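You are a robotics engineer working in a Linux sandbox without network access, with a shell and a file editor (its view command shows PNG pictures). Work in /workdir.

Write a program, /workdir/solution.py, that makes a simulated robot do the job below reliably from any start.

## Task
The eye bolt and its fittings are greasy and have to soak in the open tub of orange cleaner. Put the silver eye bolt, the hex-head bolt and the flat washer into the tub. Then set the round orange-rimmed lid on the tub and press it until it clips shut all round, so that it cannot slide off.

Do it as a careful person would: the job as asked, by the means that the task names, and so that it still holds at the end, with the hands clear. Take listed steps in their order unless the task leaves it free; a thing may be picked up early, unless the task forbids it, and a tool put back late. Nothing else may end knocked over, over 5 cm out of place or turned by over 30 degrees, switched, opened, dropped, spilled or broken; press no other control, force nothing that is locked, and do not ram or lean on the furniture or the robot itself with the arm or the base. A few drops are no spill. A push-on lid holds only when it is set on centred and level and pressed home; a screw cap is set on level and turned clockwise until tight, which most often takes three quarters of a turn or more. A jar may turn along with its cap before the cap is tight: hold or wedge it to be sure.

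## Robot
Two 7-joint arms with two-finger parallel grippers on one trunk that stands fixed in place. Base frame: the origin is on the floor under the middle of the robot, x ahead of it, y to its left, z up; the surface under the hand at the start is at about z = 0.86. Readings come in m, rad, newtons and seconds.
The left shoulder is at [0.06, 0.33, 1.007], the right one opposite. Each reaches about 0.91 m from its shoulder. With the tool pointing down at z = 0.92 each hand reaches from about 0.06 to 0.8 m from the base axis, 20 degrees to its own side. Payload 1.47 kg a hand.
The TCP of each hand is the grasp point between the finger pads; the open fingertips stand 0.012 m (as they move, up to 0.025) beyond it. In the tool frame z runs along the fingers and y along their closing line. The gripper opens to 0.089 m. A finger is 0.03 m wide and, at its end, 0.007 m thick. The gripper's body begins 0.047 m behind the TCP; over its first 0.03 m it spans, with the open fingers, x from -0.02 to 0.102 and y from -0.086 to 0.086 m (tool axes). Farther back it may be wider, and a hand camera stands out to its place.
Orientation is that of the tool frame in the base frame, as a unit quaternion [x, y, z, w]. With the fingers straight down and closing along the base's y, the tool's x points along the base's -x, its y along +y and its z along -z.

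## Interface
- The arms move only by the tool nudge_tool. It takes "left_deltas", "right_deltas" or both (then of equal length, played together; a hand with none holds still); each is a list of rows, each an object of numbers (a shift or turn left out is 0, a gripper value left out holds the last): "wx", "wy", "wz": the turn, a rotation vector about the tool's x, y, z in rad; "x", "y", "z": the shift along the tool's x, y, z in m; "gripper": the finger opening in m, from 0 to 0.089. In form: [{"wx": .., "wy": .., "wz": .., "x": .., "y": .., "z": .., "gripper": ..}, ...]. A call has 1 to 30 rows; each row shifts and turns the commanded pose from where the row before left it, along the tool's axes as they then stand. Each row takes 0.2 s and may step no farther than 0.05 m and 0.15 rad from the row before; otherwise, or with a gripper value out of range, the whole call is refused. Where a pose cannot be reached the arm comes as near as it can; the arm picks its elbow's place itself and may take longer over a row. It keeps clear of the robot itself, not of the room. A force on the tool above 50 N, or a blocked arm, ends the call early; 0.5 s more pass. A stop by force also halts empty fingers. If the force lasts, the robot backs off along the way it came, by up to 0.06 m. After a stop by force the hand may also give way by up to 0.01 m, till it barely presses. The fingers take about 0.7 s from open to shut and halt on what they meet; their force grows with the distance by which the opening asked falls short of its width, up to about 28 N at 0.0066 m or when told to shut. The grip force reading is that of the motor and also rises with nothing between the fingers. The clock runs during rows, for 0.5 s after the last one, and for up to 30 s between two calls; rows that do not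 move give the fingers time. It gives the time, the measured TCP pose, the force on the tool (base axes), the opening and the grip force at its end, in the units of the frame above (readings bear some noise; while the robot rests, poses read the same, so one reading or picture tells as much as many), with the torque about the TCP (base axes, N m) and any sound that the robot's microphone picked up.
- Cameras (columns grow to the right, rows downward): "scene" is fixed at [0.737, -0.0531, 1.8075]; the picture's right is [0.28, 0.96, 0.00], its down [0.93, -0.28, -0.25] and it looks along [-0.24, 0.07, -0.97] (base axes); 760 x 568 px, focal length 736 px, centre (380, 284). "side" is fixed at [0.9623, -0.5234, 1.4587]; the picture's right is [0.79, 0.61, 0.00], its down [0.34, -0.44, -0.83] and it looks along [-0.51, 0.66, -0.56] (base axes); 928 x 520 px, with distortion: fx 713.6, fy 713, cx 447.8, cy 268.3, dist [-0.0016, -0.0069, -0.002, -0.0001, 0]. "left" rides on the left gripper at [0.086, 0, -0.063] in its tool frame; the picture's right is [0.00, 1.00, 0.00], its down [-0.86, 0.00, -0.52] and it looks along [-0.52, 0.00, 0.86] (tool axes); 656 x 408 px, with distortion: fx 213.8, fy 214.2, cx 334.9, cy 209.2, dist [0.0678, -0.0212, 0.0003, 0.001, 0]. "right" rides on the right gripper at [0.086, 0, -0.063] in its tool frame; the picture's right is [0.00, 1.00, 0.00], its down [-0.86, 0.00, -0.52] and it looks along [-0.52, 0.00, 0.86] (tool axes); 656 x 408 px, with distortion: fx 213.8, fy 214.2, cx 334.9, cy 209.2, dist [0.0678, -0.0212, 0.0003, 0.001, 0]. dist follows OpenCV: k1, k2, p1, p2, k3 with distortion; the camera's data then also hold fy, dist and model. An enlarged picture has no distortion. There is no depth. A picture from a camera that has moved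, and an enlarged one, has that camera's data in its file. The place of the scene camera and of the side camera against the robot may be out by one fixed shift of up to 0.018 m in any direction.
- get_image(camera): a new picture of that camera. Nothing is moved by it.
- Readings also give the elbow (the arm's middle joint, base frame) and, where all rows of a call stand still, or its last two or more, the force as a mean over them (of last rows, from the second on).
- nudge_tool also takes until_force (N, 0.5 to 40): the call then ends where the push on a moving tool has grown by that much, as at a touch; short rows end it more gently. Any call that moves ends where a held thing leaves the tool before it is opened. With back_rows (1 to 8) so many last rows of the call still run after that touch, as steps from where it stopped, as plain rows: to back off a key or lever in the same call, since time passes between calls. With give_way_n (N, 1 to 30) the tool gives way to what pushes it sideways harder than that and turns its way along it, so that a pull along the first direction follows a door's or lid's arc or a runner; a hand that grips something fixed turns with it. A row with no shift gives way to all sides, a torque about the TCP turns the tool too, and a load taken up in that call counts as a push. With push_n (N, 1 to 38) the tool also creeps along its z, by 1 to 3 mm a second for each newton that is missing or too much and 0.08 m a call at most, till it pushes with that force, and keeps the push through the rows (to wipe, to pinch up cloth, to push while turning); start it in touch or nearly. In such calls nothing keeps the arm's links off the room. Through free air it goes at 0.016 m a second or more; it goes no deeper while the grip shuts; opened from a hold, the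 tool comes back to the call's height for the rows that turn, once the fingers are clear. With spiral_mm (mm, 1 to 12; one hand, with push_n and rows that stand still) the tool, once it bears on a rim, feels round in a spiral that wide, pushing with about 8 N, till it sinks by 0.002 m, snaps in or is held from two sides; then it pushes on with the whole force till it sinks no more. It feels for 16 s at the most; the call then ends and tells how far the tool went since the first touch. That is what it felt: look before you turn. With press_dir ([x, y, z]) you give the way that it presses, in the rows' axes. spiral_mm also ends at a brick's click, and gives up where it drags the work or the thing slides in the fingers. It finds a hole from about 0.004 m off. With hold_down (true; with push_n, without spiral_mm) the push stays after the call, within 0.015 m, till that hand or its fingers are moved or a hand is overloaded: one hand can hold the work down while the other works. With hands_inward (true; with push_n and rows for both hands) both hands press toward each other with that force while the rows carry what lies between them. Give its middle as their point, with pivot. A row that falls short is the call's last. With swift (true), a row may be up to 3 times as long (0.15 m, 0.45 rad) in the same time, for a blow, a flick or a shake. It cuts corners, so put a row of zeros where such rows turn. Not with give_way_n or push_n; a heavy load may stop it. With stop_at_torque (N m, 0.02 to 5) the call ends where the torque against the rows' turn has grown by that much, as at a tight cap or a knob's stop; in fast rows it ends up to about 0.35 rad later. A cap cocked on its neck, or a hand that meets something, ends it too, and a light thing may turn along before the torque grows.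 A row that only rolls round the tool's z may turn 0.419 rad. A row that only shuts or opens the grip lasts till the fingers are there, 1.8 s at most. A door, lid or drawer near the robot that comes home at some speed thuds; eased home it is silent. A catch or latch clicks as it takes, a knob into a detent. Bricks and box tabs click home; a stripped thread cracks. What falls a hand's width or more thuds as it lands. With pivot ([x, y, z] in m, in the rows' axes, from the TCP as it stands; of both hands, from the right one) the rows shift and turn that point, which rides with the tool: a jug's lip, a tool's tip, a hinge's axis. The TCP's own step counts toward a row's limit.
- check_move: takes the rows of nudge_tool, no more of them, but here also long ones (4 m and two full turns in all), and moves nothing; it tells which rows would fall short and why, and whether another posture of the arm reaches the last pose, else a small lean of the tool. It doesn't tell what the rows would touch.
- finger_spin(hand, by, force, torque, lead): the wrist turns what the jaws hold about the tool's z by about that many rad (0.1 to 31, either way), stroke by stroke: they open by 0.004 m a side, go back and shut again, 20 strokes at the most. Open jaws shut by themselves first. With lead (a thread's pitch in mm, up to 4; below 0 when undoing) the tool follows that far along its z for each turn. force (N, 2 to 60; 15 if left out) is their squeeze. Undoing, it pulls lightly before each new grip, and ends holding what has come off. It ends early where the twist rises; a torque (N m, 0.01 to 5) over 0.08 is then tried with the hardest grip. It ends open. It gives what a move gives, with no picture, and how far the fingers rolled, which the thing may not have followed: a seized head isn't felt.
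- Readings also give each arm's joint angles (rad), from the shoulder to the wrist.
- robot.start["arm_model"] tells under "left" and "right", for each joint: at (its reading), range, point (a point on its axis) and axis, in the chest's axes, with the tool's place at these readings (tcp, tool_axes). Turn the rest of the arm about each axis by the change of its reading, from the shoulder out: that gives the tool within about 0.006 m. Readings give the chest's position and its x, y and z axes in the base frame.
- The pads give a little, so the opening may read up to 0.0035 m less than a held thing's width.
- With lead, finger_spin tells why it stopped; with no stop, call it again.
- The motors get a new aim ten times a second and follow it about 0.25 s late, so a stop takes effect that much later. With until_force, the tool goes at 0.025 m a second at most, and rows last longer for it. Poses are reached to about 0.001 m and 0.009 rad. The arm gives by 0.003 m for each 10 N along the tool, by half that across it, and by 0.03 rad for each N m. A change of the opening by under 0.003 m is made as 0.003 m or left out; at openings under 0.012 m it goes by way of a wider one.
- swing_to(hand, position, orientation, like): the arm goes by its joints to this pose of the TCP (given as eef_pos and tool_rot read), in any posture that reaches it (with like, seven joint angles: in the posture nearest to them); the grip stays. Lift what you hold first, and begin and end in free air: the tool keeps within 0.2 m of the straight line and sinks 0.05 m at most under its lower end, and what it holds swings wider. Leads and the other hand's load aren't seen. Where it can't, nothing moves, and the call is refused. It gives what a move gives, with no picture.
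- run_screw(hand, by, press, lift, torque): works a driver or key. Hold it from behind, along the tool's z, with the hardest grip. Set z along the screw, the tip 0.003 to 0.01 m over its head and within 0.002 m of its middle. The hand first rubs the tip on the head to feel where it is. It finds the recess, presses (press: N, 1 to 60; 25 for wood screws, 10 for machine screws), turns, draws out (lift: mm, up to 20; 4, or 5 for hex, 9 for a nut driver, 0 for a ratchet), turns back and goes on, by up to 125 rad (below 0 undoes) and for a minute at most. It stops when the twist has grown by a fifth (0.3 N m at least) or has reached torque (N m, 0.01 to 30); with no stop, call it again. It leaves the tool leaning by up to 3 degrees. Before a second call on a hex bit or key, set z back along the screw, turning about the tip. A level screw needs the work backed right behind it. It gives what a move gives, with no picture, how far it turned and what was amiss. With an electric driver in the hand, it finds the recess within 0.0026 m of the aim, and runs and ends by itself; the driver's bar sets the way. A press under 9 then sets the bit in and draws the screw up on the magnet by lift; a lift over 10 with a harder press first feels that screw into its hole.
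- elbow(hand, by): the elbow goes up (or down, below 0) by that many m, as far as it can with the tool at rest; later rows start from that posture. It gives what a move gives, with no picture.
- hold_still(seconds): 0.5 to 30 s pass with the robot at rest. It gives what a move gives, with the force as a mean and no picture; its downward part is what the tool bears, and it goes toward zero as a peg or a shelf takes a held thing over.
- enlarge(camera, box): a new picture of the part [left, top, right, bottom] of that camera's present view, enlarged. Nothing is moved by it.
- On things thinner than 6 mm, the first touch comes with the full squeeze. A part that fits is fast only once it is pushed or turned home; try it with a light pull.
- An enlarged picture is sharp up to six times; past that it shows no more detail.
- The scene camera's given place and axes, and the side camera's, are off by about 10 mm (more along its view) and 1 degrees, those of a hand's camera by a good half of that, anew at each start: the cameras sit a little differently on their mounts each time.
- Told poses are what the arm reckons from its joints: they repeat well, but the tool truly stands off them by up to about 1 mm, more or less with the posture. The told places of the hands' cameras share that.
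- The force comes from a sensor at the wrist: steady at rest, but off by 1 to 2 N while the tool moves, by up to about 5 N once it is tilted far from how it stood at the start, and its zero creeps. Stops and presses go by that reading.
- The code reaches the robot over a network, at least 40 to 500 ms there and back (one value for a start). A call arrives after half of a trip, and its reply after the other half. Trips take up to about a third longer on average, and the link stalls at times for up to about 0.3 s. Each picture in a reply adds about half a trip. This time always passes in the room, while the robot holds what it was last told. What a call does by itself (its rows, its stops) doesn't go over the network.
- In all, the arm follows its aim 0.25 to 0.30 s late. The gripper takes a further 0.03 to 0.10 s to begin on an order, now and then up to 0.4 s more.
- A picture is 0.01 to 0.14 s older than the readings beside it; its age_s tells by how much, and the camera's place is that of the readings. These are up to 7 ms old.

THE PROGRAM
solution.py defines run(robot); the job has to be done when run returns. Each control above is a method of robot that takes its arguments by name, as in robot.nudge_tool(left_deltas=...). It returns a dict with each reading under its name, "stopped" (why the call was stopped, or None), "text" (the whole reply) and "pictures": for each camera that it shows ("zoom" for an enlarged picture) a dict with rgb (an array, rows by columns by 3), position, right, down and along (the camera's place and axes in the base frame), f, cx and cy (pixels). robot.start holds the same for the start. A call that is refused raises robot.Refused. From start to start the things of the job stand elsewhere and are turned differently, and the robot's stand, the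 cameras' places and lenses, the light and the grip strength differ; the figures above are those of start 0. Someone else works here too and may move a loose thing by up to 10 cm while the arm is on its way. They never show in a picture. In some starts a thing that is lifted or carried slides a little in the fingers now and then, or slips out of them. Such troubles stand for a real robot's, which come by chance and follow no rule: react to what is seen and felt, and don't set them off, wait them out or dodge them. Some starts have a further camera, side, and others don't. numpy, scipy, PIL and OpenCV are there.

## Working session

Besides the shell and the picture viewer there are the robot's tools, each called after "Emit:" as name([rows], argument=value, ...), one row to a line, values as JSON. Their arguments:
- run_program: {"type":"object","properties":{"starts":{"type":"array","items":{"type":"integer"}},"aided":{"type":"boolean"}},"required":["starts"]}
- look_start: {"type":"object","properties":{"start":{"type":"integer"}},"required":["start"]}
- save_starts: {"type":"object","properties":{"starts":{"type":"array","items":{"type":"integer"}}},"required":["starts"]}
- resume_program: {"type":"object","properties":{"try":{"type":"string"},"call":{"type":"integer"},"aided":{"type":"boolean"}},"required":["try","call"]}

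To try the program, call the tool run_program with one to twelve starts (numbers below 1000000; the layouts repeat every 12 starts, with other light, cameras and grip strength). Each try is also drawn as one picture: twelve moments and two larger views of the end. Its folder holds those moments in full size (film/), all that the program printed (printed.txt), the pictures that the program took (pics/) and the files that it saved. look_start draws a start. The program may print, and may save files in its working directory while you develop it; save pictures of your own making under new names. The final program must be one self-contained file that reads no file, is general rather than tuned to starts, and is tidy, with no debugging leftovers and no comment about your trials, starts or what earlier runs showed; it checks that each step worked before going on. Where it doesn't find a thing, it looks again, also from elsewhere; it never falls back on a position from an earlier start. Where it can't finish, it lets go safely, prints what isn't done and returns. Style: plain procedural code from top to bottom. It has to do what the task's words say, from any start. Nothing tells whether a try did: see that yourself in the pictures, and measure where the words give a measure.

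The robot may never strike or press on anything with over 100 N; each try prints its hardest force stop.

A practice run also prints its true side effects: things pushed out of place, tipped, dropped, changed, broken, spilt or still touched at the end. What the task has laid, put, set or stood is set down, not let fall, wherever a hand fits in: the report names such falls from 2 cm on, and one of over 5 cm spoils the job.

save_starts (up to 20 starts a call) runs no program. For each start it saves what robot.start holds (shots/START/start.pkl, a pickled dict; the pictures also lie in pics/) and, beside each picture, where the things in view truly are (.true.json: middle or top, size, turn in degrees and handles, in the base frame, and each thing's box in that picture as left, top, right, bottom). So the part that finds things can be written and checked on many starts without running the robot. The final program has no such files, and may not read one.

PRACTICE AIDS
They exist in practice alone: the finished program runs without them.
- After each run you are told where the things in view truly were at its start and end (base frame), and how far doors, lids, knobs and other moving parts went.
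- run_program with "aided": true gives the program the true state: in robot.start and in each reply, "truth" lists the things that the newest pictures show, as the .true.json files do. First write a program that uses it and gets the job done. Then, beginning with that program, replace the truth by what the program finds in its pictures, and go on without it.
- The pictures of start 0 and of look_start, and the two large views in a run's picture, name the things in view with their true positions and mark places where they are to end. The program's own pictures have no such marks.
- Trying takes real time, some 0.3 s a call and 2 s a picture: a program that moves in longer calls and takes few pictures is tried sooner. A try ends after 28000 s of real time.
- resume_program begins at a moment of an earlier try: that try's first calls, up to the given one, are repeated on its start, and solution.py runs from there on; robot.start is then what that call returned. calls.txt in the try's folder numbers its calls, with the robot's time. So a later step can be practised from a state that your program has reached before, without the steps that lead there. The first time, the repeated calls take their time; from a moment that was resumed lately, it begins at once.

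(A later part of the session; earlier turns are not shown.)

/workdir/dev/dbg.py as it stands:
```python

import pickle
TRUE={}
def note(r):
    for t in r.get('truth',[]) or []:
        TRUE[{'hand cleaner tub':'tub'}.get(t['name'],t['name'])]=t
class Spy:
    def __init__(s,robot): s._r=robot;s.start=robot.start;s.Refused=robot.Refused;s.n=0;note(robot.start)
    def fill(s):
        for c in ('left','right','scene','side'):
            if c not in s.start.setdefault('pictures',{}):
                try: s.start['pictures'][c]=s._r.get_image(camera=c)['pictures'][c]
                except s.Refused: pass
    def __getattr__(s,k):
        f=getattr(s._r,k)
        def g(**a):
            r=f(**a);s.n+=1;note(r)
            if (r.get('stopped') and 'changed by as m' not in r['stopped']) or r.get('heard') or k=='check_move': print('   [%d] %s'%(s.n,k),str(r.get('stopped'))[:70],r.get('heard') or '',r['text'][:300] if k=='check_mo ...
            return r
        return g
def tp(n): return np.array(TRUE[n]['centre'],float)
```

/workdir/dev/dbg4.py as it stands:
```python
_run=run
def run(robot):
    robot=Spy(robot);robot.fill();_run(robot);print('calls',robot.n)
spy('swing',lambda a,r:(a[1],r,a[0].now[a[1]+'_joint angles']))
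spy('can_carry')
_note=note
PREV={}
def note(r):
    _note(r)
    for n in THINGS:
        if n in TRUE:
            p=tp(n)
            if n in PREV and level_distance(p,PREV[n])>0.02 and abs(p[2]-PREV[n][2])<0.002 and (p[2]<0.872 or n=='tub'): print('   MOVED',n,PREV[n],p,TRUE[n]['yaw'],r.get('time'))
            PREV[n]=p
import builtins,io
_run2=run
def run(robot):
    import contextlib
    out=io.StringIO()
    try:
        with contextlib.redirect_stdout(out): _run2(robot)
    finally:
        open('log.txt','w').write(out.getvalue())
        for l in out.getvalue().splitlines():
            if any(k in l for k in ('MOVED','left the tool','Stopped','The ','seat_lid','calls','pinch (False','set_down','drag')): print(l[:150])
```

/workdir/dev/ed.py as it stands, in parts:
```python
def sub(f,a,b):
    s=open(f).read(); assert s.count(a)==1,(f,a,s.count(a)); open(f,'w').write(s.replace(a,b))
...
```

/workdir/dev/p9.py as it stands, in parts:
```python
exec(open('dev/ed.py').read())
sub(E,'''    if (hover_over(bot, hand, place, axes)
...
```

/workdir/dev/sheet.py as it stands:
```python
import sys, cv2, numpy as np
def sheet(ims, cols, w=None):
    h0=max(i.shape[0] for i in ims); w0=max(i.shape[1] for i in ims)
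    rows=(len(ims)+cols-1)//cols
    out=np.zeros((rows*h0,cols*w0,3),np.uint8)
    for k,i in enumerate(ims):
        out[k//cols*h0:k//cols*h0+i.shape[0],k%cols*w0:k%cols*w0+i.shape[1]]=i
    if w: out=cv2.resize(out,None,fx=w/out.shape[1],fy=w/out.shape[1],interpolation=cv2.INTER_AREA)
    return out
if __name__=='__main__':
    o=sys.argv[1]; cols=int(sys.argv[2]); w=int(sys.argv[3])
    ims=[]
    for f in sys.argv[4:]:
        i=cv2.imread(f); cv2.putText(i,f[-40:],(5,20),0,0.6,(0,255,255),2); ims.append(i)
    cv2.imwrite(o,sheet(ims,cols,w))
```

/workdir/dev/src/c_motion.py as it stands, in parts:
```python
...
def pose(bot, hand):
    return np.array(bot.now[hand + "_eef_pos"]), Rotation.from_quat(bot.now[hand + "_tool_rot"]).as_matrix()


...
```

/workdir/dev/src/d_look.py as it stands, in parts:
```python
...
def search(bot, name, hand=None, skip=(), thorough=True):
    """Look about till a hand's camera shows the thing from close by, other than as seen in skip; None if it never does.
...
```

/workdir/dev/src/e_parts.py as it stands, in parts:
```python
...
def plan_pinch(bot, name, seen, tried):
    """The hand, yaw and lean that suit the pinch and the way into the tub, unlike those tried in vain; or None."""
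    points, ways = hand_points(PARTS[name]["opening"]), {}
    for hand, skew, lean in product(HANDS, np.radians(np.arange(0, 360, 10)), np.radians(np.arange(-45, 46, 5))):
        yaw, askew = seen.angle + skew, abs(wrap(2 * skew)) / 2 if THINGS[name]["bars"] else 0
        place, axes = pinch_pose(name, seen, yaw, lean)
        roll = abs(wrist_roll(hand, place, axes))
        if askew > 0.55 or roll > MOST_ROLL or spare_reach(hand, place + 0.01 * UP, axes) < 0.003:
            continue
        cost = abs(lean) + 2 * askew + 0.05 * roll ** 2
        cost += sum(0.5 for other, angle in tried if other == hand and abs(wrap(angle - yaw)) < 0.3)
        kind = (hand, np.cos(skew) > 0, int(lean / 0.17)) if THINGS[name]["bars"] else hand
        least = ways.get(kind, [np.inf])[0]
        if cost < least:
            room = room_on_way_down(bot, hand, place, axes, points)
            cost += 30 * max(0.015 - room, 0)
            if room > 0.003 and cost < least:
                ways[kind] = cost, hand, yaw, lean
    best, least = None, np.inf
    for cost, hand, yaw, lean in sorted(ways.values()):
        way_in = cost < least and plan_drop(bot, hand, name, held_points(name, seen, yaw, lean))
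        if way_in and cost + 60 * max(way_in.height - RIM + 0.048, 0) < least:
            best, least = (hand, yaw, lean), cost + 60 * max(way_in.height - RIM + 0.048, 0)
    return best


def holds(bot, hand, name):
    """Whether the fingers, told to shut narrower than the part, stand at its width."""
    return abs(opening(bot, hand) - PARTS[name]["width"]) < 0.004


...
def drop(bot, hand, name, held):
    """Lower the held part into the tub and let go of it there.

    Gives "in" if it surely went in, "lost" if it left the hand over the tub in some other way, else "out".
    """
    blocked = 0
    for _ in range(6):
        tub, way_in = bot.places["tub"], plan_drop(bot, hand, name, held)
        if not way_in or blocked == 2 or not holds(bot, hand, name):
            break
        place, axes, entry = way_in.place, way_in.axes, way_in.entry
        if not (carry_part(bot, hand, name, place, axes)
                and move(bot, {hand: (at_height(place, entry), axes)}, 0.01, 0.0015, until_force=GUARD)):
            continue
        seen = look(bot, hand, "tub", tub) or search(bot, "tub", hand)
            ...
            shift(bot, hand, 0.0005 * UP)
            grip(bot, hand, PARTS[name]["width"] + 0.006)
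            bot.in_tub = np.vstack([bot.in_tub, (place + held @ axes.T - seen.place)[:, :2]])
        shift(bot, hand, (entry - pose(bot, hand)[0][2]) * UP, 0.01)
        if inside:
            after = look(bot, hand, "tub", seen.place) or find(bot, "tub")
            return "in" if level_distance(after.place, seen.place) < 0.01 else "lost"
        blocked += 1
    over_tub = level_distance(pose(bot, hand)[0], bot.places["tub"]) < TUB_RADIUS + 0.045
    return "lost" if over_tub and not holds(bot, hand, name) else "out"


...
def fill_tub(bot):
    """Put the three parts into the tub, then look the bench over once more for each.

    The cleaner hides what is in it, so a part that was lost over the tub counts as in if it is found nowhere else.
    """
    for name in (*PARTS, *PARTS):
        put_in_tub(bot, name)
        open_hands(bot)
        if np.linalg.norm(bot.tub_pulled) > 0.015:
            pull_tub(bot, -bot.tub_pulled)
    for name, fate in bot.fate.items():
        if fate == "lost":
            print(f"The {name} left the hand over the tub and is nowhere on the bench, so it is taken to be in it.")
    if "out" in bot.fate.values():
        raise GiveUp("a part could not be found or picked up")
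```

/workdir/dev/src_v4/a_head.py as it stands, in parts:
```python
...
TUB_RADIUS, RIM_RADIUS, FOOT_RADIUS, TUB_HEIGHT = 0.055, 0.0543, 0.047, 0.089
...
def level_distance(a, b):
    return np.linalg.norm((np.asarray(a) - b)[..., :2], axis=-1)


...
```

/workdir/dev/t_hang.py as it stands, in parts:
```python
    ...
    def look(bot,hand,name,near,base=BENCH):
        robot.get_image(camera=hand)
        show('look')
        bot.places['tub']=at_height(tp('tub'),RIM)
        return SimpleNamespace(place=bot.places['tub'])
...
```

```bash
cd /workdir; cp -r dev/src dev/src_v5; python3 - <<'EOF'
exec(open('dev/ed.py').read())
sub(E, '''    Gives "in" if it surely went in, "lost" if it left the hand over the tub in some other way, else "out".
    """
    blocked = 0
''', '''    Gives "in" if it surely went in, "lost" if it left the hand at the tub in some other way, else "out".
    """
    blocked, at_tub = 0, False
''')
sub(E, '''            continue
        seen = look(bot, hand, "tub", tub) or search(bot, "tub", hand)
''', '''            continue
        at_tub, seen = True, look(bot, hand, "tub", tub) or search(bot, "tub", hand)
''')
sub(E, '''    over_tub = level_distance(pose(bot, hand)[0], bot.places["tub"]) < TUB_RADIUS + 0.045
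    return "lost" if over_tub and not holds(bot, hand, name) else "out"
''', '''    at_tub = at_tub or level_distance(pose(bot, hand)[0], bot.places["tub"]) < TUB_RADIUS + 0.06
    return "lost" if at_tub and not holds(bot, hand, name) else "out"
''')
sub(E, "so a part that was lost over the tub counts as in if it is found nowhere else.", "so a part that was lost at the tub counts as in if it is found nowhere else.")
sub(E, "left the hand over the tub and is nowhere", "left the hand at the tub and is nowhere")
EOF
cat dev/src/b_vision.py dev/src/b_zcircle.py
```

```text
# ---------------------------------------------------------------- pictures

def project(picture, points):
    """Pixels of points; far outside the picture for points that it cannot show."""
    d = points - picture["position"]
    depth = np.maximum(d @ picture["along"], 1e-4)
    x, y = d @ picture["right"] / depth, d @ picture["down"] / depth
    r2 = x * x + y * y
    k1, k2, p1, p2, k3 = picture.get("dist", np.zeros(5))
    gain = 1 + k1 * r2 + k2 * r2 ** 2 + k3 * r2 ** 3
    u = picture["cx"] + picture["f"] * (x * gain + 2 * p1 * x * y + p2 * (r2 + 2 * x * x))
    v = picture["cy"] + picture.get("fy", picture["f"]) * (y * gain + p1 * (r2 + 2 * y * y) + 2 * p2 * x * y)
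    return np.where((r2 < 3.5)[..., None], np.stack([u, v], -1), NOWHERE)


def shown(picture, pixels):
    """Which pixels lie in the picture and are not hidden by the hand's own fingers."""
    rows, columns = picture["rgb"].shape[:2]
    u, v = pixels[..., 0], pixels[..., 1]
    inside = (u > 2) & (u < columns - 3) & (v > 2) & (v < rows - 3)
    if "hidden" in picture:
        inside &= picture["hidden"][v.clip(0, rows - 1).astype(int), u.clip(0, columns - 1).astype(int)] == 0
    return inside


def sample(plane, pixels):
    return map_coordinates(plane.astype(float), pixels[..., ::-1].transpose(2, 0, 1) - 0.5, order=1)


def top_view(picture, centre, half, step):
    """The level plane through centre as seen from above: x along columns, y along rows."""
    ticks = np.arange(-half, half + step / 2, step)
    grid = centre + np.stack([*np.meshgrid(ticks, ticks), np.zeros((len(ticks),) * 2)], -1)
    pixels = project(picture, grid).astype(np.float32)
    shrink = picture["f"] * step / np.linalg.norm(centre - picture["position"])
    rgb = cv2.GaussianBlur(picture["rgb"].astype(np.float32), (0, 0), max(0.4 * shrink, 0.3))
    view = cv2.remap(rgb, pixels - 0.5, None, cv2.INTER_CUBIC, borderMode=cv2.BORDER_REPLICATE)
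    return view.clip(0, 255), shown(picture, pixels), grid


def features(view, valid, step):
    """Per pixel: edge direction (doubled angle, two channels), unlikeness to the bench, orangeness, gleam."""
    log = np.log(cv2.GaussianBlur(view, (0, 0), 0.8) + 12)
    slope = cv2.Sobel(log, cv2.CV_32F, 1, 0) + 1j * cv2.Sobel(log, cv2.CV_32F, 0, 1)
    power = (np.abs(slope) ** 2).mean(-1)
    floor = 10 * np.percentile(power[valid], 35) + 0.003
    edge = (slope ** 2).mean(-1) / (power + floor)
    grey = log.mean(-1)
    grey[~valid] = np.median(grey[valid])
    brighter = grey - (cv2.medianBlur((grey * 45).astype(np.uint8), int(0.05 / step) | 1) + 0.5) / 45
    speck = np.ones((int(0.003 / step) | 1,) * 2)
    unlike = cv2.morphologyEx(((np.abs(brighter) - 0.06) / 0.12).clip(0, 1), cv2.MORPH_CLOSE, speck)
    gleam = cv2.dilate(((brighter - 0.08) / 0.15).clip(0, 1), speck)
    warmth = log[..., 0] - log[..., 2]
    warmth -= np.percentile(warmth[valid], 25)
    orange = ((warmth - 0.3) / 0.3).clip(0, 1)
    return (np.stack([edge.real, edge.imag, unlike, orange, gleam]) * valid).astype(np.float32)


def body_mask(name, x, y):
    """Which points lie within the thing's outer outline."""
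    mask = np.zeros(x.shape, bool)
    for cx, radius in THINGS[name]["circles"]:
        mask |= np.hypot(x - cx, y) <= radius
    for start, end, half in THINGS[name]["bars"]:
        mask |= (x >= start) & (x <= end) & (np.abs(y) <= half)
    return mask


def outline(name):
    """Points a millimetre apart along the thing's edges, and the edges' normals as angles."""
    edges = []
    for cx, radius in THINGS[name]["circles"]:
        edges += [(cx + radius * np.cos(a), radius * np.sin(a), a) for a in np.arange(0, 2 * np.pi, 0.001 / radius)]
    for start, end, half in THINGS[name]["bars"]:
        edges += [(x, y, np.pi / 2) for x in np.arange(start + 0.0005, end, 0.001) for y in (-half, half)]
        edges += [(x, y, 0.0) for x in (start, end) for y in np.arange(-half + 0.0005, half, 0.001)]
    x, y, normal = np.array(edges).T
    dx, dy = 0.0006 * np.cos(normal), 0.0006 * np.sin(normal)
    buried = body_mask(name, x + dx, y + dy) & body_mask(name, x - dx, y - dy) & (normal == 0)
    return x[~buried], y[~buried], normal[~buried]


@lru_cache(maxsize=None)
def template(name, angle, step):
    """Kernels for the features: what belongs to the thing counts for it, clutter round about it against it."""
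    x, y, normal = outline(name)
    half = int((np.hypot(x, y).max() + 0.014) / step)
    c, s = np.cos(angle), np.sin(angle)
    columns, rows = (np.rint(v / step).astype(int) + half for v in (c * x - s * y, s * x + c * y))
    kernels = np.zeros((5, 2 * half + 1, 2 * half + 1), np.float32)
    np.add.at(kernels[0], (rows, columns), np.cos(2 * (normal + angle)) / len(x))
    np.add.at(kernels[1], (rows, columns), np.sin(2 * (normal + angle)) / len(x))
    gy, gx = np.mgrid[-half:half + 1, -half:half + 1] * step
    along, across, radius = c * gx + s * gy, c * gy - s * gx, np.hypot(gx, gy)
    if name == "lid":
        regions = [(3, (radius > 0.046) & (radius < 0.057), 0.5), (3, radius < 0.036, -0.8), (3, radius > 0.063, -0.3)]
    elif name == "tub":
        regions = [(3, radius < 0.025, 0.5), (3, radius > 0.06, -0.5)]
    else:
        body = body_mask(name, along, across)
        away = cv2.distanceTransform((~body).astype(np.uint8), cv2.DIST_L2, 3) * step
        ring = (away > 0.003) & (away < 0.011)
        regions = [(2, body, 0.5), (2, ring, -0.7), (3, away < 0.004, -1.0), (4, body, 0.5), (4, ring, -0.5)]
        if THINGS[name]["bars"]:
            regions.append((2, (away > 0.005) & (away < 0.014) & (np.abs(across) < 0.005), -0.4))
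        if THINGS[name]["circles"]:
            regions.append((4, np.hypot(along - THINGS[name]["circles"][0][0], across) < 0.0035, -0.4))
    for channel, region, weight in regions:
        kernels[channel] += weight * region / region.sum()
    return kernels


def match(picture, name, near, half, step, base=BENCH):
    """The likeliest places of a thing within half of near, best first, as (score, place, angle)."""
    centre = at_height(near, base + THINGS[name]["height"])
    view, valid, grid = top_view(picture, centre, half + 0.07, step)
    if valid.mean() < 0.02:
        return []
    size = (fft.next_fast_len(len(view) + 8, real=True),) * 2
    spectra = fft.rfft2(features(view, valid, step), size)
    best, best_angle = np.full(valid.shape, -1.0), np.zeros(valid.shape)
    for angle in np.radians(np.arange(0, 180, 6)) if THINGS[name]["bars"] else [0.0]:
        kernels = template(name, angle, step)
        middle, kernels = kernels.shape[1] // 2, fft.rfft2(kernels, size)
        for flip, weights, roll in ((0, kernels.conj(), middle), (np.pi, kernels, -middle)):
            score = np.roll(fft.irfft2((spectra * weights).sum(0), size), roll, (0, 1))[:len(view), :len(view)]
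            best_angle[score > best] = angle + flip
            best = np.maximum(best, score)
    best[level_distance(grid, centre) > half] = -1
    found = []
    for _ in range(4):
        peak = np.unravel_index(best.argmax(), best.shape)
        found.append((float(best[peak]), grid[peak], best_angle[peak]))
        best[level_distance(grid, grid[peak]) < 0.035] = -1
    return found


def thread_score(picture, place, angle):
    """What the ripple of its thread adds to the bolt's match. Straight edges have none, and print is coarser."""
    x, y = np.meshgrid(np.arange(-0.024, 0.018, 0.0002), np.linspace(-0.003, 0.003, 13))
    pixels = project(picture, place + x[..., None] * heading(angle) + y[..., None] * heading(angle + np.pi / 2))
    log, window = np.log(sample(picture["rgb"].mean(-1), pixels) + 12), np.hanning(x.shape[1])
    spectrum = fft.rfft((log - log.mean(1, keepdims=True)) * window * 2 / window.sum(), 1000)
    depth, waves = np.sqrt((np.abs(spectrum) ** 2).mean(0)), fft.rfftfreq(1000, 0.0002) * THREAD_PITCH
    ripple = depth[np.abs(waves - 1) < 0.09].max() - depth[np.abs(waves - 0.65) < 0.2].max()
    return np.clip(9 * ripple - 0.15, -0.3, 0.3)


def trace(picture, name, centre, tilt=np.zeros(3), span=0.004):
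    """Sight lines to the edge of the lid's label, or to the tub's rim, near the guessed circle."""
    spokes = heading(np.linspace(0, 2 * np.pi, 120, endpoint=False)) @ turn(tilt).T
    offsets = np.arange(-span - 0.004, span + 0.004, 0.0001)
    points = centre + spokes[:, None] * (CIRCLE[name] + offsets)[:, None]
    pixels = project(picture, points)
    blue = sample(picture["rgb"][..., 2], pixels)
    blue /= np.median(blue.max(1)) + 10
    allowed = np.abs(offsets) < span
    if name == "lid":
        broad = np.where(allowed, -gaussian_filter1d(blue, 15, order=1), -1)
        allowed = allowed & (np.abs(offsets - offsets[broad.argmax(1), None]) < 0.0012)
        response, least = -gaussian_filter1d(blue, 4, order=1), 0.01
    else:
        smooth = gaussian_filter1d(blue, 3)
        response, least = smooth - np.maximum(np.roll(smooth, 12, 1), np.roll(smooth, -12, 1)), 0.025
    spoke, peak = np.arange(len(spokes)), np.where(allowed, response, -1).argmax(1)
    before, top, after = (response[spoke, peak + k] for k in (-1, 0, 1))
    in_view = shown(picture, pixels)[:, np.abs(offsets) < span + 0.001].all(1)
    good = in_view & (top > np.maximum(least, np.maximum(before, after)))
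    between = 0.00005 * (after - before)[good] / (2 * top - before - after)[good]
    return points[spoke, peak][good] + between[:, None] * spokes[good] - picture["position"]


def circle_misfit(origin, sights, name, centre, tilt=np.zeros(3)):
    """How far each sight line passes from the circle, scaled to where the line was traced."""
    normal = turn(tilt) @ UP
    lengths = (centre - origin) @ normal / (sights @ normal)
    return (np.linalg.norm(origin + sights * lengths[:, None] - centre, axis=1) - CIRCLE[name]) / lengths


def fit_circle(picture, name, guess):
    """Centre and tilt of the label, or of the rim (taken as level), near guess; None if it isn't there."""
    values = np.r_[guess, np.zeros(3)]

    def misfit(loose):
        trial = np.r_[loose, values[len(loose):]]
        return 1000 * circle_misfit(picture["position"], sights, name, trial[:3], trial[3:])

    rounds = {"lid": ((0.006, 3), (0.004, 3), (0.003, 5), (0.002, 5)), "tub": ((0.006, 3), (0.003, 3), (0.002, 3))}
    for span, free in rounds[name]:
        sights = trace(picture, name, values[:3], values[3:], span)
        if len(sights) < 40:
            return None
        fit = least_squares(misfit, values[:free], loss="cauchy", f_scale=100 * span, x_scale=[1, 1, 1, 20, 20][:free])
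        values[:free] = fit.x
    return (values[:3], values[3:]) if (np.abs(fit.fun) < 0.4).sum() >= max(40, 0.7 * len(sights)) else None
```

```bash
cd /workdir; cat dev/src/f_lid.py; cat dev/mk.sh; cat runs/058_start336/calls.txt | sed -n 118,132p | cut -c1-260
```

```text
# ---------------------------------------------------------------- the lid

def fork_pose(lean):
    """The fork on the +x side of a lid at the origin, with both fingers against its skirt and the camera outward."""
    axes = tool_axes(0.0, (-lean, 0))
    corners = np.array([[x, 0, tip_length(FORK_OPENING)] for x in (-0.0155, 0.0155)]) @ axes.T
    return np.array([np.sqrt(LID_RADIUS ** 2 - FORK_OPENING ** 2 / 4), 0, 0]) - corners.min(0), axes


def thumb_pose(toward, lean, camera_side):
    """The thumb on the -x side of a lid at the origin, leaning so that only its lower fingertip meets the skirt."""
    axes = tool_axes(toward + camera_side * np.pi / 2, lean * heading(toward))
    lower, x = -np.sign(axes[2, 1]), 0.0155 * np.clip(axes[0, 0] / 0.25, -1, 1)
    front, heel = (axes @ [x, lower * (THUMB_OPENING / 2 + y), tip_length(THUMB_OPENING)] for y in (0, 0.0065))
    return np.array([-LID_RADIUS - front[0], -front[1], -heel[2]]), axes


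def lid_grips():
    """Ways to hold the lid in which the hands keep clear of each other, as (cost, fork pose, thumb pose)."""
    fork_points, thumb_points = hand_points(FORK_OPENING), hand_points(THUMB_OPENING)
    grips = []
    for fork_lean in np.radians([0, 4, 8]):
        fork = fork_pose(fork_lean)
        tree = cKDTree(fork[0] + fork_points @ fork[1].T)
        for toward, lean, side in product(np.radians(np.arange(-90, 91, 15)), np.radians([22, 30, 38, 45]), (1, -1)):
            thumb = thumb_pose(toward, lean, side)
            if tree.query(thumb[0] + thumb_points @ thumb[1].T, distance_upper_bound=0.025)[0].min() > 0.025:
                grips.append((4 * fork_lean + 0.15 * toward ** 2 + abs(lean - 0.5), fork, thumb))
    return grips


def around(centre, angle, local, gap=0.0):
    """A hand's pose by the lid at centre, from its pose by a lid at the origin: turned by angle, drawn back by gap."""
    rotation = turn(angle * UP)
    return centre + rotation @ (local[0] + [np.sign(local[0][0]) * gap, 0, 0]), rotation @ local[1]


def grip_costs(hands, centre, angles, gap):
    """What each angle of this grip round centre costs in reach, wrist roll and crossing of the arms."""
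    rotations, cost, wrists = turn(angles[:, None] * UP), np.zeros(len(angles)), {}
    for hand, (place, axes) in hands.items():
        spare = np.inf
        for drawn in (0.0, gap):
            at = centre + rotations @ (place + [np.sign(place[0]) * drawn, 0, 0])
            spare = np.minimum(spare, spare_reach(hand, at, rotations @ axes))
        roll = np.abs(wrap(yaw_and_lean(axes)[0] + angles - bearing(hand, at)))
        strain = 20 * (0.025 - spare).clip(0) + 0.6 * (roll - 1.9).clip(0)
        cost += np.where((spare < 0) | (roll > MOST_ROLL), np.inf, strain)
        wrists[hand] = at - 0.2465 * (rotations @ axes)[..., 2]
    left, right = (np.linspace(SHOULDER[hand], wrists[hand], 8)[:-1] for hand in HANDS)
    apart = level_distance(left[:, None], right[None]).min((0, 1))
    return cost + np.where(apart < 0.17, np.inf, 3 * (0.28 - apart).clip(0))


def plan_carry(lid, tub, tried):
    """Which hand is the fork, both hands' poses by the lid, and the grip's angle at the lid and at the tub."""
    angles = np.radians(np.arange(0, 360, 6))
    twist = np.abs(wrap(angles[:, None] - angles))
    plans = []
    for (cost, fork, thumb), (fork_hand, thumb_hand) in product(lid_grips(), (HANDS, HANDS[::-1])):
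        hands = {fork_hand: fork, thumb_hand: thumb}
        at_lid = grip_costs(hands, at_height(lid, BENCH + 0.03), angles, 0.012)
        at_lid += sum(1.0 * (np.abs(wrap(angles - angle)) < 0.3) for other, angle in tried if other == fork_hand)
        at_tub = grip_costs(hands, at_height(tub, RIM + 0.012), angles, 0.01)
        total = cost + at_lid[:, None] + at_tub + np.where(twist < 1.3, 0.3 * twist, np.inf)
        plans += [(row.min(), fork_hand, hands, start, angles[row.argmin()])
                  for start, row in zip(angles, total) if np.isfinite(row.min())]
    for _, fork_hand, hands, start, end in sorted(plans, key=lambda plan: plan[0]):
        widths = {hand: FORK_OPENING if hand == fork_hand else THUMB_OPENING for hand in HANDS}
        poses = {hand: around(at_height(lid, BENCH), start, hands[hand], 0.012) for hand in HANDS}
        if all(room_from_tub(place + hand_points(widths[hand]) @ axes.T, tub) > 0.008
               for hand, (place, axes) in poses.items()):
            return SimpleNamespace(fork=fork_hand, thumb=HANDS[fork_hand == "left"], hands=hands, widths=widths,
                                   start=start, end=end)
    return None


def lid_in_fork(bot, hand):
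    """The middle of a lid that lies against both fingertips of this hand, at their height."""
    (place, axes), width = pose(bot, hand), opening(bot, hand)
    inward = -heading(yaw_and_lean(axes)[0])
    return place + axes @ [-0.014, 0, tip_length(width)] + np.sqrt(LID_RADIUS ** 2 - width ** 2 / 4) * inward


def squeeze(bot, plan, hold):
    """Press the hands together on the lid, and note in hold how they stand round the middle of its skirt.

    hold.axes are the tools' axes as commanded: the squeeze bends the measured ones away from them.
    """
    hold.axes = {hand: pose(bot, hand)[1] for hand in HANDS}
    play(bot, {hand: [{"x": 0.0}] * 8 for hand in HANDS}, hands_inward=True, push_n=SQUEEZE)
    hold.centre = at_height(lid_in_fork(bot, plan.fork), hold.centre[2])
    hold.arms = {hand: pose(bot, hand)[0] - hold.centre for hand in HANDS}


def carry(bot, hold, by, rotation=np.zeros(3), step=0.01, **options):
    """Shift the lid and turn it about its middle, with both hands as one; False if the move was ended early.

    It goes in short legs, and each leg makes up for what the hands have drifted apart.
    """
    legs = int(max(np.linalg.norm(by) / 0.045, np.linalg.norm(rotation) / 0.12)) + 1
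    count = int(max(np.linalg.norm(by) / step, np.linalg.norm(rotation) / 0.03) / legs) + 2
    for _ in range(legs):
        hold.centre = hold.centre + by / legs
        rows = {hand: [] for hand in HANDS}
        for hand in HANDS:
            hold.arms[hand] = turn(rotation / legs) @ hold.arms[hand]
            way = hold.centre + hold.arms[hand] - pose(bot, hand)[0]
            for _ in range(count):
                rows[hand].append(make_row(hold.axes[hand], way / count, rotation / legs / count))
                hold.axes[hand] = turn(rotation / legs / count) @ hold.axes[hand]
        went = play(bot, rows, **(options or dict(hands_inward=True, push_n=SQUEEZE)))
        reached = np.array([pose(bot, hand)[0] - hold.arms[hand] for hand in HANDS])
        if not went or np.linalg.norm(reached - hold.centre, axis=1).max() > 0.006:
            hold.centre = reached.mean(0)
            return False
    return True


def see_held_lid(bot, plan, hold):
    """The lid as the thumb's camera shows it between the hands; None if it isn't there."""
    seen = close_look(bot, plan.thumb, "lid", hold.centre, hold.centre[2])
    if not seen or np.linalg.norm(seen.place - LABEL_HEIGHT * UP - hold.centre) > 0.007:
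        return None
    return seen if np.linalg.norm(seen.tilt) < 0.15 else None


def lower_lid(bot, hold, depth):
    """Lower the lid till it bears on something, by depth at most."""
    carry(bot, hold, -depth * UP, step=0.001, until_force=2.5)


def let_go_of_lid(bot):
    line = at_height(pose(bot, "left")[0] - pose(bot, "right")[0], 0)
    line *= 0.01 / np.linalg.norm(line)
    play(bot, {hand: [make_row(pose(bot, hand)[1], side * line / 5)] * 5 for hand, side in zip(HANDS, (1, -1))})
    rise(bot, HANDS)


def can_carry(bot, plan, lid, tub):
    """Whether the arms, in their present postures, can go from round the lid to round the tub."""
    twist = wrap(plan.end - plan.start)
    stations = [(at_height(lid, BENCH), 0),
                *((at_height(lid + (tub - lid) * t, RIM + 0.012), t) for t in np.linspace(0, 1, 6)),
                (at_height(tub, RIM - 0.005), 1)]
    rows = {}
    for hand in HANDS:
        poses = [pose(bot, hand), *(around(centre, plan.start + t * twist, plan.hands[hand]) for centre, t in stations)]
        rows[hand + "_deltas"] = [make_row(a, q - p, turn_between(a, b)) for (p, a), (q, b) in zip(poses, poses[1:])]
    return not any("would fall short" in key for key in bot.robot.check_move(**rows))


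def take_lid(bot, lid, plan):
    """Squeeze the lid between both hands and lift it off the bench. Gives the hold, or None."""
    def poses(gap, heights):
        return {hand: around(at_height(lid, BENCH + height), plan.start, plan.hands[hand], gap)
                for hand, height in zip(HANDS, np.broadcast_to(heights, 2))}

    travel(bot, {})
    for hand in HANDS:
        grip(bot, hand, plan.widths[hand])
        swing(bot, hand, *poses(0.06, 0)[hand])
    if not (travel(bot, poses(0.012, 0)) and can_carry(bot, plan, lid, bot.places["tub"])
            and move(bot, poses(0.012, 0.03), 0.01, until_force=GUARD)):
        return None
    seen = look(bot, plan.thumb, "lid", lid)
    if not seen or level_distance(seen.place, lid) > 0.008:
        return None
    lid = seen.place
    if not move(bot, poses(0.008, 0.014), 0.005, 0.0015, until_force=GUARD):
        return None
    if not all(feel_down(bot, hand, 0.022) for hand in HANDS):
        return None
    heights = np.array([pose(bot, hand)[0][2] - poses(0, 0)[hand][0][2] for hand in HANDS])
    hold = SimpleNamespace(centre=at_height(lid, BENCH))
    if not (heights.max() < 0.003 and see_held_lid(bot, plan, hold)
            and move(bot, poses(0.001, heights + 0.001), 0.003)):
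        return None
    squeeze(bot, plan, hold)
    if carry(bot, hold, 0.012 * UP, step=0.003) and see_held_lid(bot, plan, hold):
        return hold
    lower_lid(bot, hold, 0.015)
    let_go_of_lid(bot)
    return None


def seated(lid, tub):
    """Whether the lid, as seen, sits level on the tub with its skirt over the rim."""
    return bool(lid) and lid.place[2] - tub[2] < SEAT_HEIGHT + 0.002 and np.linalg.norm(lid.tilt) < 0.04


def bring_lid(bot, plan, hold, home):
    """Carry the lid to just over the tub, with a halt on the side of home to see where the tub now stands."""
    tub = bot.places["tub"]
    short = tub + 0.11 * (home - tub) / level_distance(home, tub)
    turned = wrap(plan.end - yaw_and_lean(pose(bot, plan.fork)[1])[0])
    if not (carry(bot, hold, (RIM + 0.012 - hold.centre[2]) * UP)
            and carry(bot, hold, at_height(short - hold.centre, 0), turned * UP)):
        return False
    disc = cylinder(hold.centre, *((hold.centre[2] + z, LID_RADIUS + 0.002) for z in (0, 0.01)))
    lid = see_held_lid(bot, plan, hold)
    seen = lid and (close_look(bot, plan.thumb, "tub", tub, covers=[disc])
                    or close_look(bot, plan.fork, "tub", tub, covers=[disc]))
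    if not seen or level_distance(seen.place, tub) > 0.012:
        return False
    tub = bot.places["tub"] = at_height(seen.place, tub[2])
    return carry(bot, hold, at_height(tub - hold.centre, tub[2] + 0.011 + LABEL_HEIGHT - lid.place[2]), -lid.tilt)


def seat_lid(bot, plan, hold):
    """Set the lid on the tub; False if it is not seen to sit there.

    The skirt has next to no play. So its near side is dipped over the rim and drawn against the wall,
    which centres the tub under it, before its far side is let down.
    """
    tub, lid = bot.places["tub"], see_held_lid(bot, plan, hold)
    if not lid:
        return False
    outward = heading(np.arctan2(tub[1], tub[0]))
    dip = 0.075 * np.cross(outward, UP)
    carry(bot, hold, tub - 0.0055 * outward + (0.007 + LABEL_HEIGHT) * UP - lid.place, dip - lid.tilt, 0.003)
    carry(bot, hold, -0.0063 * UP, step=0.002)
    carry(bot, hold, 0.007 * outward, step=0.001)
    carry(bot, hold, 0.0015 * outward - 0.004 * UP, -dip, 0.0007)
    lower_lid(bot, hold, 0.006)
    lid = see_held_lid(bot, plan, hold)
    return seated(lid, tub) and lid.place[2] > tub[2]


def put_lid_back(bot, plan, hold, home):
    """Set the lid down on the bench where it lay, if it is still between the hands."""
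    if see_held_lid(bot, plan, hold):
        squeeze(bot, plan, hold)
        if level_distance(hold.centre, home) > 0.01:
            carry(bot, hold, (RIM + 0.012 - hold.centre[2]) * UP)
            turned = wrap(plan.start - yaw_and_lean(pose(bot, plan.fork)[1])[0])
            carry(bot, hold, at_height(home - hold.centre, 0), turned * UP)
        carry(bot, hold, (BENCH + 0.012 - hold.centre[2]) * UP)
        lower_lid(bot, hold, 0.016)


def put_lid_on(bot):
    """Carry the lid from the bench onto the tub. Where both hands cannot get at one of them, that one is drawn back."""
    tried = []
    for _ in range(8):
        tub, lid = find(bot, "tub").place, find(bot, "lid")
        plan = plan_carry(lid.place, tub, tried)
        if not plan:
            if level_distance(tub, bot.homes["tub"]) > level_distance(lid.place, bot.homes["lid"]) + 0.005:
                pull_tub(bot, at_height(bot.homes["tub"] - tub, 0))
            elif not drag(bot, "lid", lid):
                break
            continue
        tried.append((plan.fork, plan.start))
        bot.heard_snap = False
        hold = take_lid(bot, lid.place, plan)
        if hold:
            for _ in range(3):
                done = bring_lid(bot, plan, hold, lid.place) and seat_lid(bot, plan, hold)
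                if done or level_distance(hold.centre, bot.places["tub"]) > 0.02 or not see_held_lid(bot, plan, hold):
                    break
                squeeze(bot, plan, hold)
            if not done:
                put_lid_back(bot, plan, hold, lid.place)
            let_go_of_lid(bot)
        open_hands(bot)
        if hold and see_lid_on_tub(bot):
            return
    raise GiveUp("the lid could not be set on the tub")


def press(bot, hand, spot, force):
    """Press straight down on spot of the lid with the shut fingers; False if they did not meet it."""
    place, axes = press_pose(hand, spot)
    grip(bot, hand, 0.0)
    met = (travel(bot, {hand: (place, axes)})
           and move(bot, {hand: (place + 0.012 * UP, axes)}, 0.01, 0.0015, until_force=GUARD)
           and feel_down(bot, hand, 0.02))
    if met:
        play(bot, {hand: [{"x": 0.0}] * 12}, push_n=force, press_dir=(axes.T @ -UP).tolist())
        shift(bot, hand, 0.03 * UP, 0.005)
    open_hands(bot)
    return met


def see_lid_on_tub(bot):
    """The lid on the tub, seen at a slant, from where its tilt shows; None if it isn't there."""
    tub = bot.places["tub"]
    hand, base = nearer_hand(tub), tub[2] + SEAT_HEIGHT - LABEL_HEIGHT
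    for roll in (1.2, -1.2):
        seen = travel(bot, {hand: view_pose(hand, tub, 0.2, roll)}) and look(bot, hand, "lid", tub, base)
        if seen:
            return seen
    return None


def clip_lid(bot):
    """Press the lid in its middle till it is heard to snap or is seen to have sunk home.

    A lid that lies askew on the rim is first drawn toward its raised side.
    """
    tub, loose_height = bot.places["tub"], None
    hand = nearer_hand(tub)
    for _ in range(10):
        lid = see_lid_on_tub(bot)
        if not lid:
            break
        spot = lid.place + 0.002 * UP
        if not seated(lid, tub):
            by = 0.004 * np.cross(UP, lid.tilt) / np.linalg.norm(lid.tilt)
            if level_distance(lid.place, tub) > 0.006:
                by += at_height(tub - lid.place, 0)
            slide(bot, hand, *press_pose(hand, spot), by)
            loose_height = None
        elif loose_height and (bot.heard_snap or lid.place[2] < loose_height - 0.0008):
            return
        elif press(bot, hand, spot, 31.0 if loose_height else 26.0):
            loose_height = loose_height or lid.place[2]
    raise GiveUp("the lid did not clip shut")
cd /workdir; cat dev/src/[a-g]_*.py dev/dbg.py dev/dbg2.py dev/dbg3.py dev/dbg4.py > solution.py; python -c "import solution"
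118 319.6 s nudge_tool
119 321.5 s nudge_tool
120 325.9 s nudge_tool
121 328.2 s nudge_tool
122 328.3 s enlarge
123 328.5 s get_image
124 328.8 s enlarge
125 329.9 s nudge_tool
126 331.4 s nudge_tool
127 331.4 s get_image
128 333.1 s nudge_tool
129 333.2 s enlarge
130 333.4 s get_image
131 333.6 s enlarge
132 337.9 s nudge_tool
```

```bash
cd /workdir; for d in runs/058_* runs/051_* runs/050_*; do echo $d $(grep -c "tub MISS" $d/log.txt) $(grep -c "close_look . tub" $d/log.txt); done; ls runs/058_start336/pics | sed -n 25,50p
```

```text
runs/058_start336 3 10
runs/058_start337 1 11
runs/058_start338 0 10
runs/058_start339 0 10
runs/058_start340 0 10
runs/058_start341 0 10
runs/058_start342 0 10
runs/058_start343 0 10
runs/058_start344 0 10
runs/058_start345 0 10
runs/058_start346 0 10
runs/058_start347 0 10
runs/051_start312 0 10
runs/051_start313 1 11
runs/051_start314 2 12
runs/051_start315 0 10
runs/051_start316 1 11
runs/051_start317 0 6
runs/051_start318 0 10
runs/051_start319 0 10
runs/051_start320 0 10
runs/051_start321 0 10
runs/051_start322 1 12
runs/051_start323 0 12
runs/050_start300 0 10
runs/050_start301 1 11
runs/050_start302 0 10
runs/050_start303 1 11
runs/050_start304 0 10
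runs/050_start305 0 10
runs/050_start306 0 12
runs/050_start307 1 7
runs/050_start308 0 10
runs/050_start309 0 10
runs/050_start310 0 12
runs/050_start311 0 10
028_zoom.json
028_zoom.png
031_zoom.json
031_zoom.png
035_zoom.json
035_zoom.png
038_zoom.json
038_zoom.png
040_zoom.json
040_zoom.png
042_zoom.json
042_zoom.png
045_zoom.json
045_zoom.png
047_zoom.json
047_zoom.png
050_zoom.json
050_zoom.png
053_scene.json
053_scene.png
056_zoom.json
056_zoom.png
062_zoom.json
062_zoom.png
063_left.json
063_left.png
```

```bash
cd /workdir; sh dev/mk.sh; echo built
```

```text
built
```

```bash
cd /workdir; ls runs/058_start336/pics | grep -E "^(12[2-9]|13[01])_.*png"; python3 dev/sheet.py /tmp/s.png 3 500 runs/058_start336/pics/122_zoom.png runs/058_start336/pics/123_left.png runs/058_start336/pics/124_zoom.png runs/058_start336/pics/129_zoom.png runs/058_start336/pics/131_zoom.png; grep -n -B3 -A3 "tub MISS" runs/051_start314/log.txt runs/058_start337/log.txt | cut -c1-200
```

```text
128_zoom.png
runs/051_start314/log.txt-27-pinch (True, 'left', 0.0237, 21.7, 288.6, 106)
runs/051_start314/log.txt-28-plan_drop ([0.774, -0.0595, 0.9305], -28.775, 35.0, 'part z', 0.904)
runs/051_start314/log.txt-29-close_look l tub [0.6] [0.7633, -0.0564, 0.9485] err [-0.7 -0.4] 
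runs/051_start314/log.txt:30:close_look l tub MISS [0.75] true [0.764, -0.056, 0.905]
runs/051_start314/log.txt:31:close_look l tub MISS [0.74] true [0.764, -0.056, 0.905]
runs/051_start314/log.txt-32-close_look r tub [1.38] [0.7635, -0.0561, 0.9483] err [-0.5 -0.1] 
runs/051_start314/log.txt-33-drop ('in', [0.774, -0.068, 0.87], 319.4, 121)
runs/051_start314/log.txt-34-close_look l eye bolt MISS [0.1, 0.09] true [0.767, -0.054, 0.868]
--
runs/058_start337/log.txt-80-carry (True, [0.469, 0.2099, 0.961], 'F 7.0', ([0.469, 0.209, 0.966], 0), 'fork', '[0.4 0.9]', 213)
runs/058_start337/log.txt-81-carry (True, [0.4739, 0.29, 0.961], 'F 6.2', ([0.474, 0.289, 0.966], 1), 'fork', '[0.  1.4]', 215)
runs/058_start337/log.txt-82-close_look r lid [1.16] [0.4742, 0.2888, 0.9684] err [ 0.2 -0.2] [ 0.9 -0.7]
runs/058_start337/log.txt:83:close_look r tub MISS [0.25] true [0.48, 0.4, 0.905]
runs/058_start337/log.txt-84-close_look l tub [0.99] [0.4797, 0.4, 0.9494] err [-0.3 -0. ] 
runs/058_start337/log.txt-85-carry (True, [0.4797, 0.4, 0.9597], 'F 6.2', ([0.481, 0.4, 0.965], 1), 'fork', '[-0.3  1.3]', 221)
runs/058_start337/log.txt-86-close_look r lid [1.16] [0.4811, 0.3998, 0.9678] err [ 0.1 -0.2] [-0.7  0.7][ WARN:0@0.018] global loadsave.cpp:275 findDecoder imread_('runs/058_start336/pics/122_zoom.png'): can't open/read file: check file path/integrity
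[ WARN:0@0.018] global loadsave.cpp:275 findDecoder imread_('runs/058_start336/pics/123_left.png'): can't open/read file: check file path/integrity
[ WARN:0@0.018] global loadsave.cpp:275 findDecoder imread_('runs/058_start336/pics/124_zoom.png'): can't open/read file: check file path/integrity
[ WARN:0@0.018] global loadsave.cpp:275 findDecoder imread_('runs/058_start336/pics/129_zoom.png'): can't open/read file: check file path/integrity
[ WARN:0@0.018] global loadsave.cpp:275 findDecoder imread_('runs/058_start336/pics/131_zoom.png'): can't open/read file: check file path/integrity
Traceback (most recent call last):
  File "/workdir/dev/sheet.py", line 15, in <module>
    cv2.imwrite(o,sheet(ims,cols,w))
                  ~~~~~^^^^^^^^^^^^
  File "/workdir/dev/sheet.py", line 3, in sheet
    h0=max(i.shape[0] for i in ims); w0=max(i.shape[1] for i in ims)
  File "/workdir/dev/sheet.py", line 3, in <genexpr>
    h0=max(i.shape[0] for i in ims); w0=max(i.shape[1] for i in ims)
           ^^^^^^^
AttributeError: 'NoneType' object has no attribute 'shape'
```

View /tmp/s.png

```text
The path /tmp/s.png does not exist. Please provide a valid path.
```

```bash
cd /workdir; ls runs/058_start336/pics | grep png | tr '\n' ' ' | cut -c1-1200; echo; grep -n -E "enlarge|get_image" runs/058_start336/calls.txt | head -60 | tr '\n' ';'
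```

```text
000_left.png 000_right.png 000_scene.png 000_side.png 003_scene.png 007_zoom.png 010_scene.png 014_zoom.png 019_zoom.png 021_zoom.png 024_zoom.png 026_zoom.png 028_zoom.png 031_zoom.png 035_zoom.png 038_zoom.png 040_zoom.png 042_zoom.png 045_zoom.png 047_zoom.png 050_zoom.png 053_scene.png 056_zoom.png 062_zoom.png 063_left.png 064_zoom.png 069_zoom.png 075_zoom.png 088_zoom.png 095_zoom.png 099_scene.png 102_zoom.png 109_zoom.png 121_zoom.png 128_zoom.png 132_scene.png 134_zoom.png 138_zoom.png 151_zoom.png 152_left.png 153_zoom.png 156_scene.png 158_zoom.png 159_left.png 160_zoom.png 163_zoom.png 164_left.png 165_zoom.png 167_scene.png 168_side.png 171_zoom.png 172_left.png 173_zoom.png 177_zoom.png 178_right.png 182_zoom.png 183_left.png 187_zoom.png 188_right.png 190_zoom.png 191_right.png 193_zoom.png 194_right.png 195_zoom.png 198_zoom.png 199_left.png 203_zoom.png 204_right.png 207_zoom.png 208_left.png 211_zoom.png 212_right.png 216_zoom.png 217_left.png 220_zoom.png 221_right.png 224_zoom.png 225_left.png 227_zoom.png 228_left.png 231_zoom.png 232_left.png 235_zoom.png 236_right.png 238_zoom.png 239_right.png 243_zoom.png 244_left.png 246_scene.png 247_side.png 249_zoom.pn

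2:2 6.8 s get_image;5:5 12.8 s enlarge;7:7 17.3 s get_image;10:10 24.4 s enlarge;13:13 33.6 s enlarge;15:15 37.0 s enlarge;17:17 39.6 s enlarge;19:19 41.7 s enlarge;21:21 43.5 s enlarge;23:23 46.2 s enlarge;26:26 56.7 s enlarge;28:28 59.3 s enlarge;30:30 61.4 s enlarge;32:32 63.0 s enlarge;34:34 65.1 s enlarge;36:36 67.6 s enlarge;38:38 71.8 s enlarge;40:40 77.0 s get_image;42:42 84.8 s enlarge;46:46 101.4 s enlarge;47:47 102.0 s get_image;48:48 103.2 s enlarge;52:52 111.3 s enlarge;56:56 143.1 s enlarge;67:67 170.7 s enlarge;73:73 182.5 s enlarge;76:76 189.5 s get_image;79:79 198.8 s enlarge;84:84 244.7 s enlarge;95:95 270.6 s enlarge;101:101 281.4 s enlarge;105:105 289.0 s get_image;107:107 294.5 s enlarge;111:111 304.1 s enlarge;122:122 328.3 s enlarge;123:123 328.5 s get_image;124:124 328.8 s enlarge;127:127 331.4 s get_image;129:129 333.2 s enlarge;130:130 333.4 s get_image;131:131 333.6 s enlarge;134:134 340.5 s enlarge;135:135 340.8 s get_image;136:136 341.1 s enlarge;138:138 346.1 s get_image;139:139 346.8 s get_image;142:142 353.7 s enlarge;143:143 354.0 s get_image;144:144 354.3 s enlarge;147:147 364.6 s enlarge;148:148 364.8 s get_image;152:152 377.3 s enlarge;153:153 377.5 s get_image;156:156 387.3 s enlarge;157:157 387.5 s get_image;159:159 389.0 s enlarge;160:160 389.3 s get_image;162:162 391.0 s enlarge;163:163 391.2 s get_image;164:164 391.5 s enlarge;
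```

```bash
cd /workdir; p=runs/058_start336/pics; python3 dev/sheet.py /tmp/s.png 3 500 $p/151_zoom.png $p/152_left.png $p/153_zoom.png $p/158_zoom.png $p/160_zoom.png $p/121_zoom.png
```

```text
(no output)
```

View /tmp/s.png

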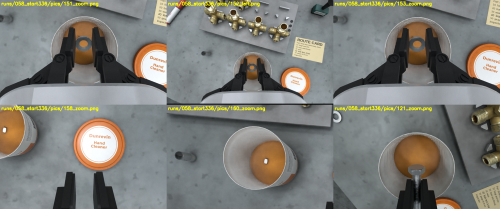

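```bash
cd /workdir; p=runs/058_start336/pics; python3 dev/sheet.py /tmp/s.png 2 1500 $p/151_zoom.png $p/153_zoom.png $p/160_zoom.png $p/121_zoom.png
```

```text
(no output)
```

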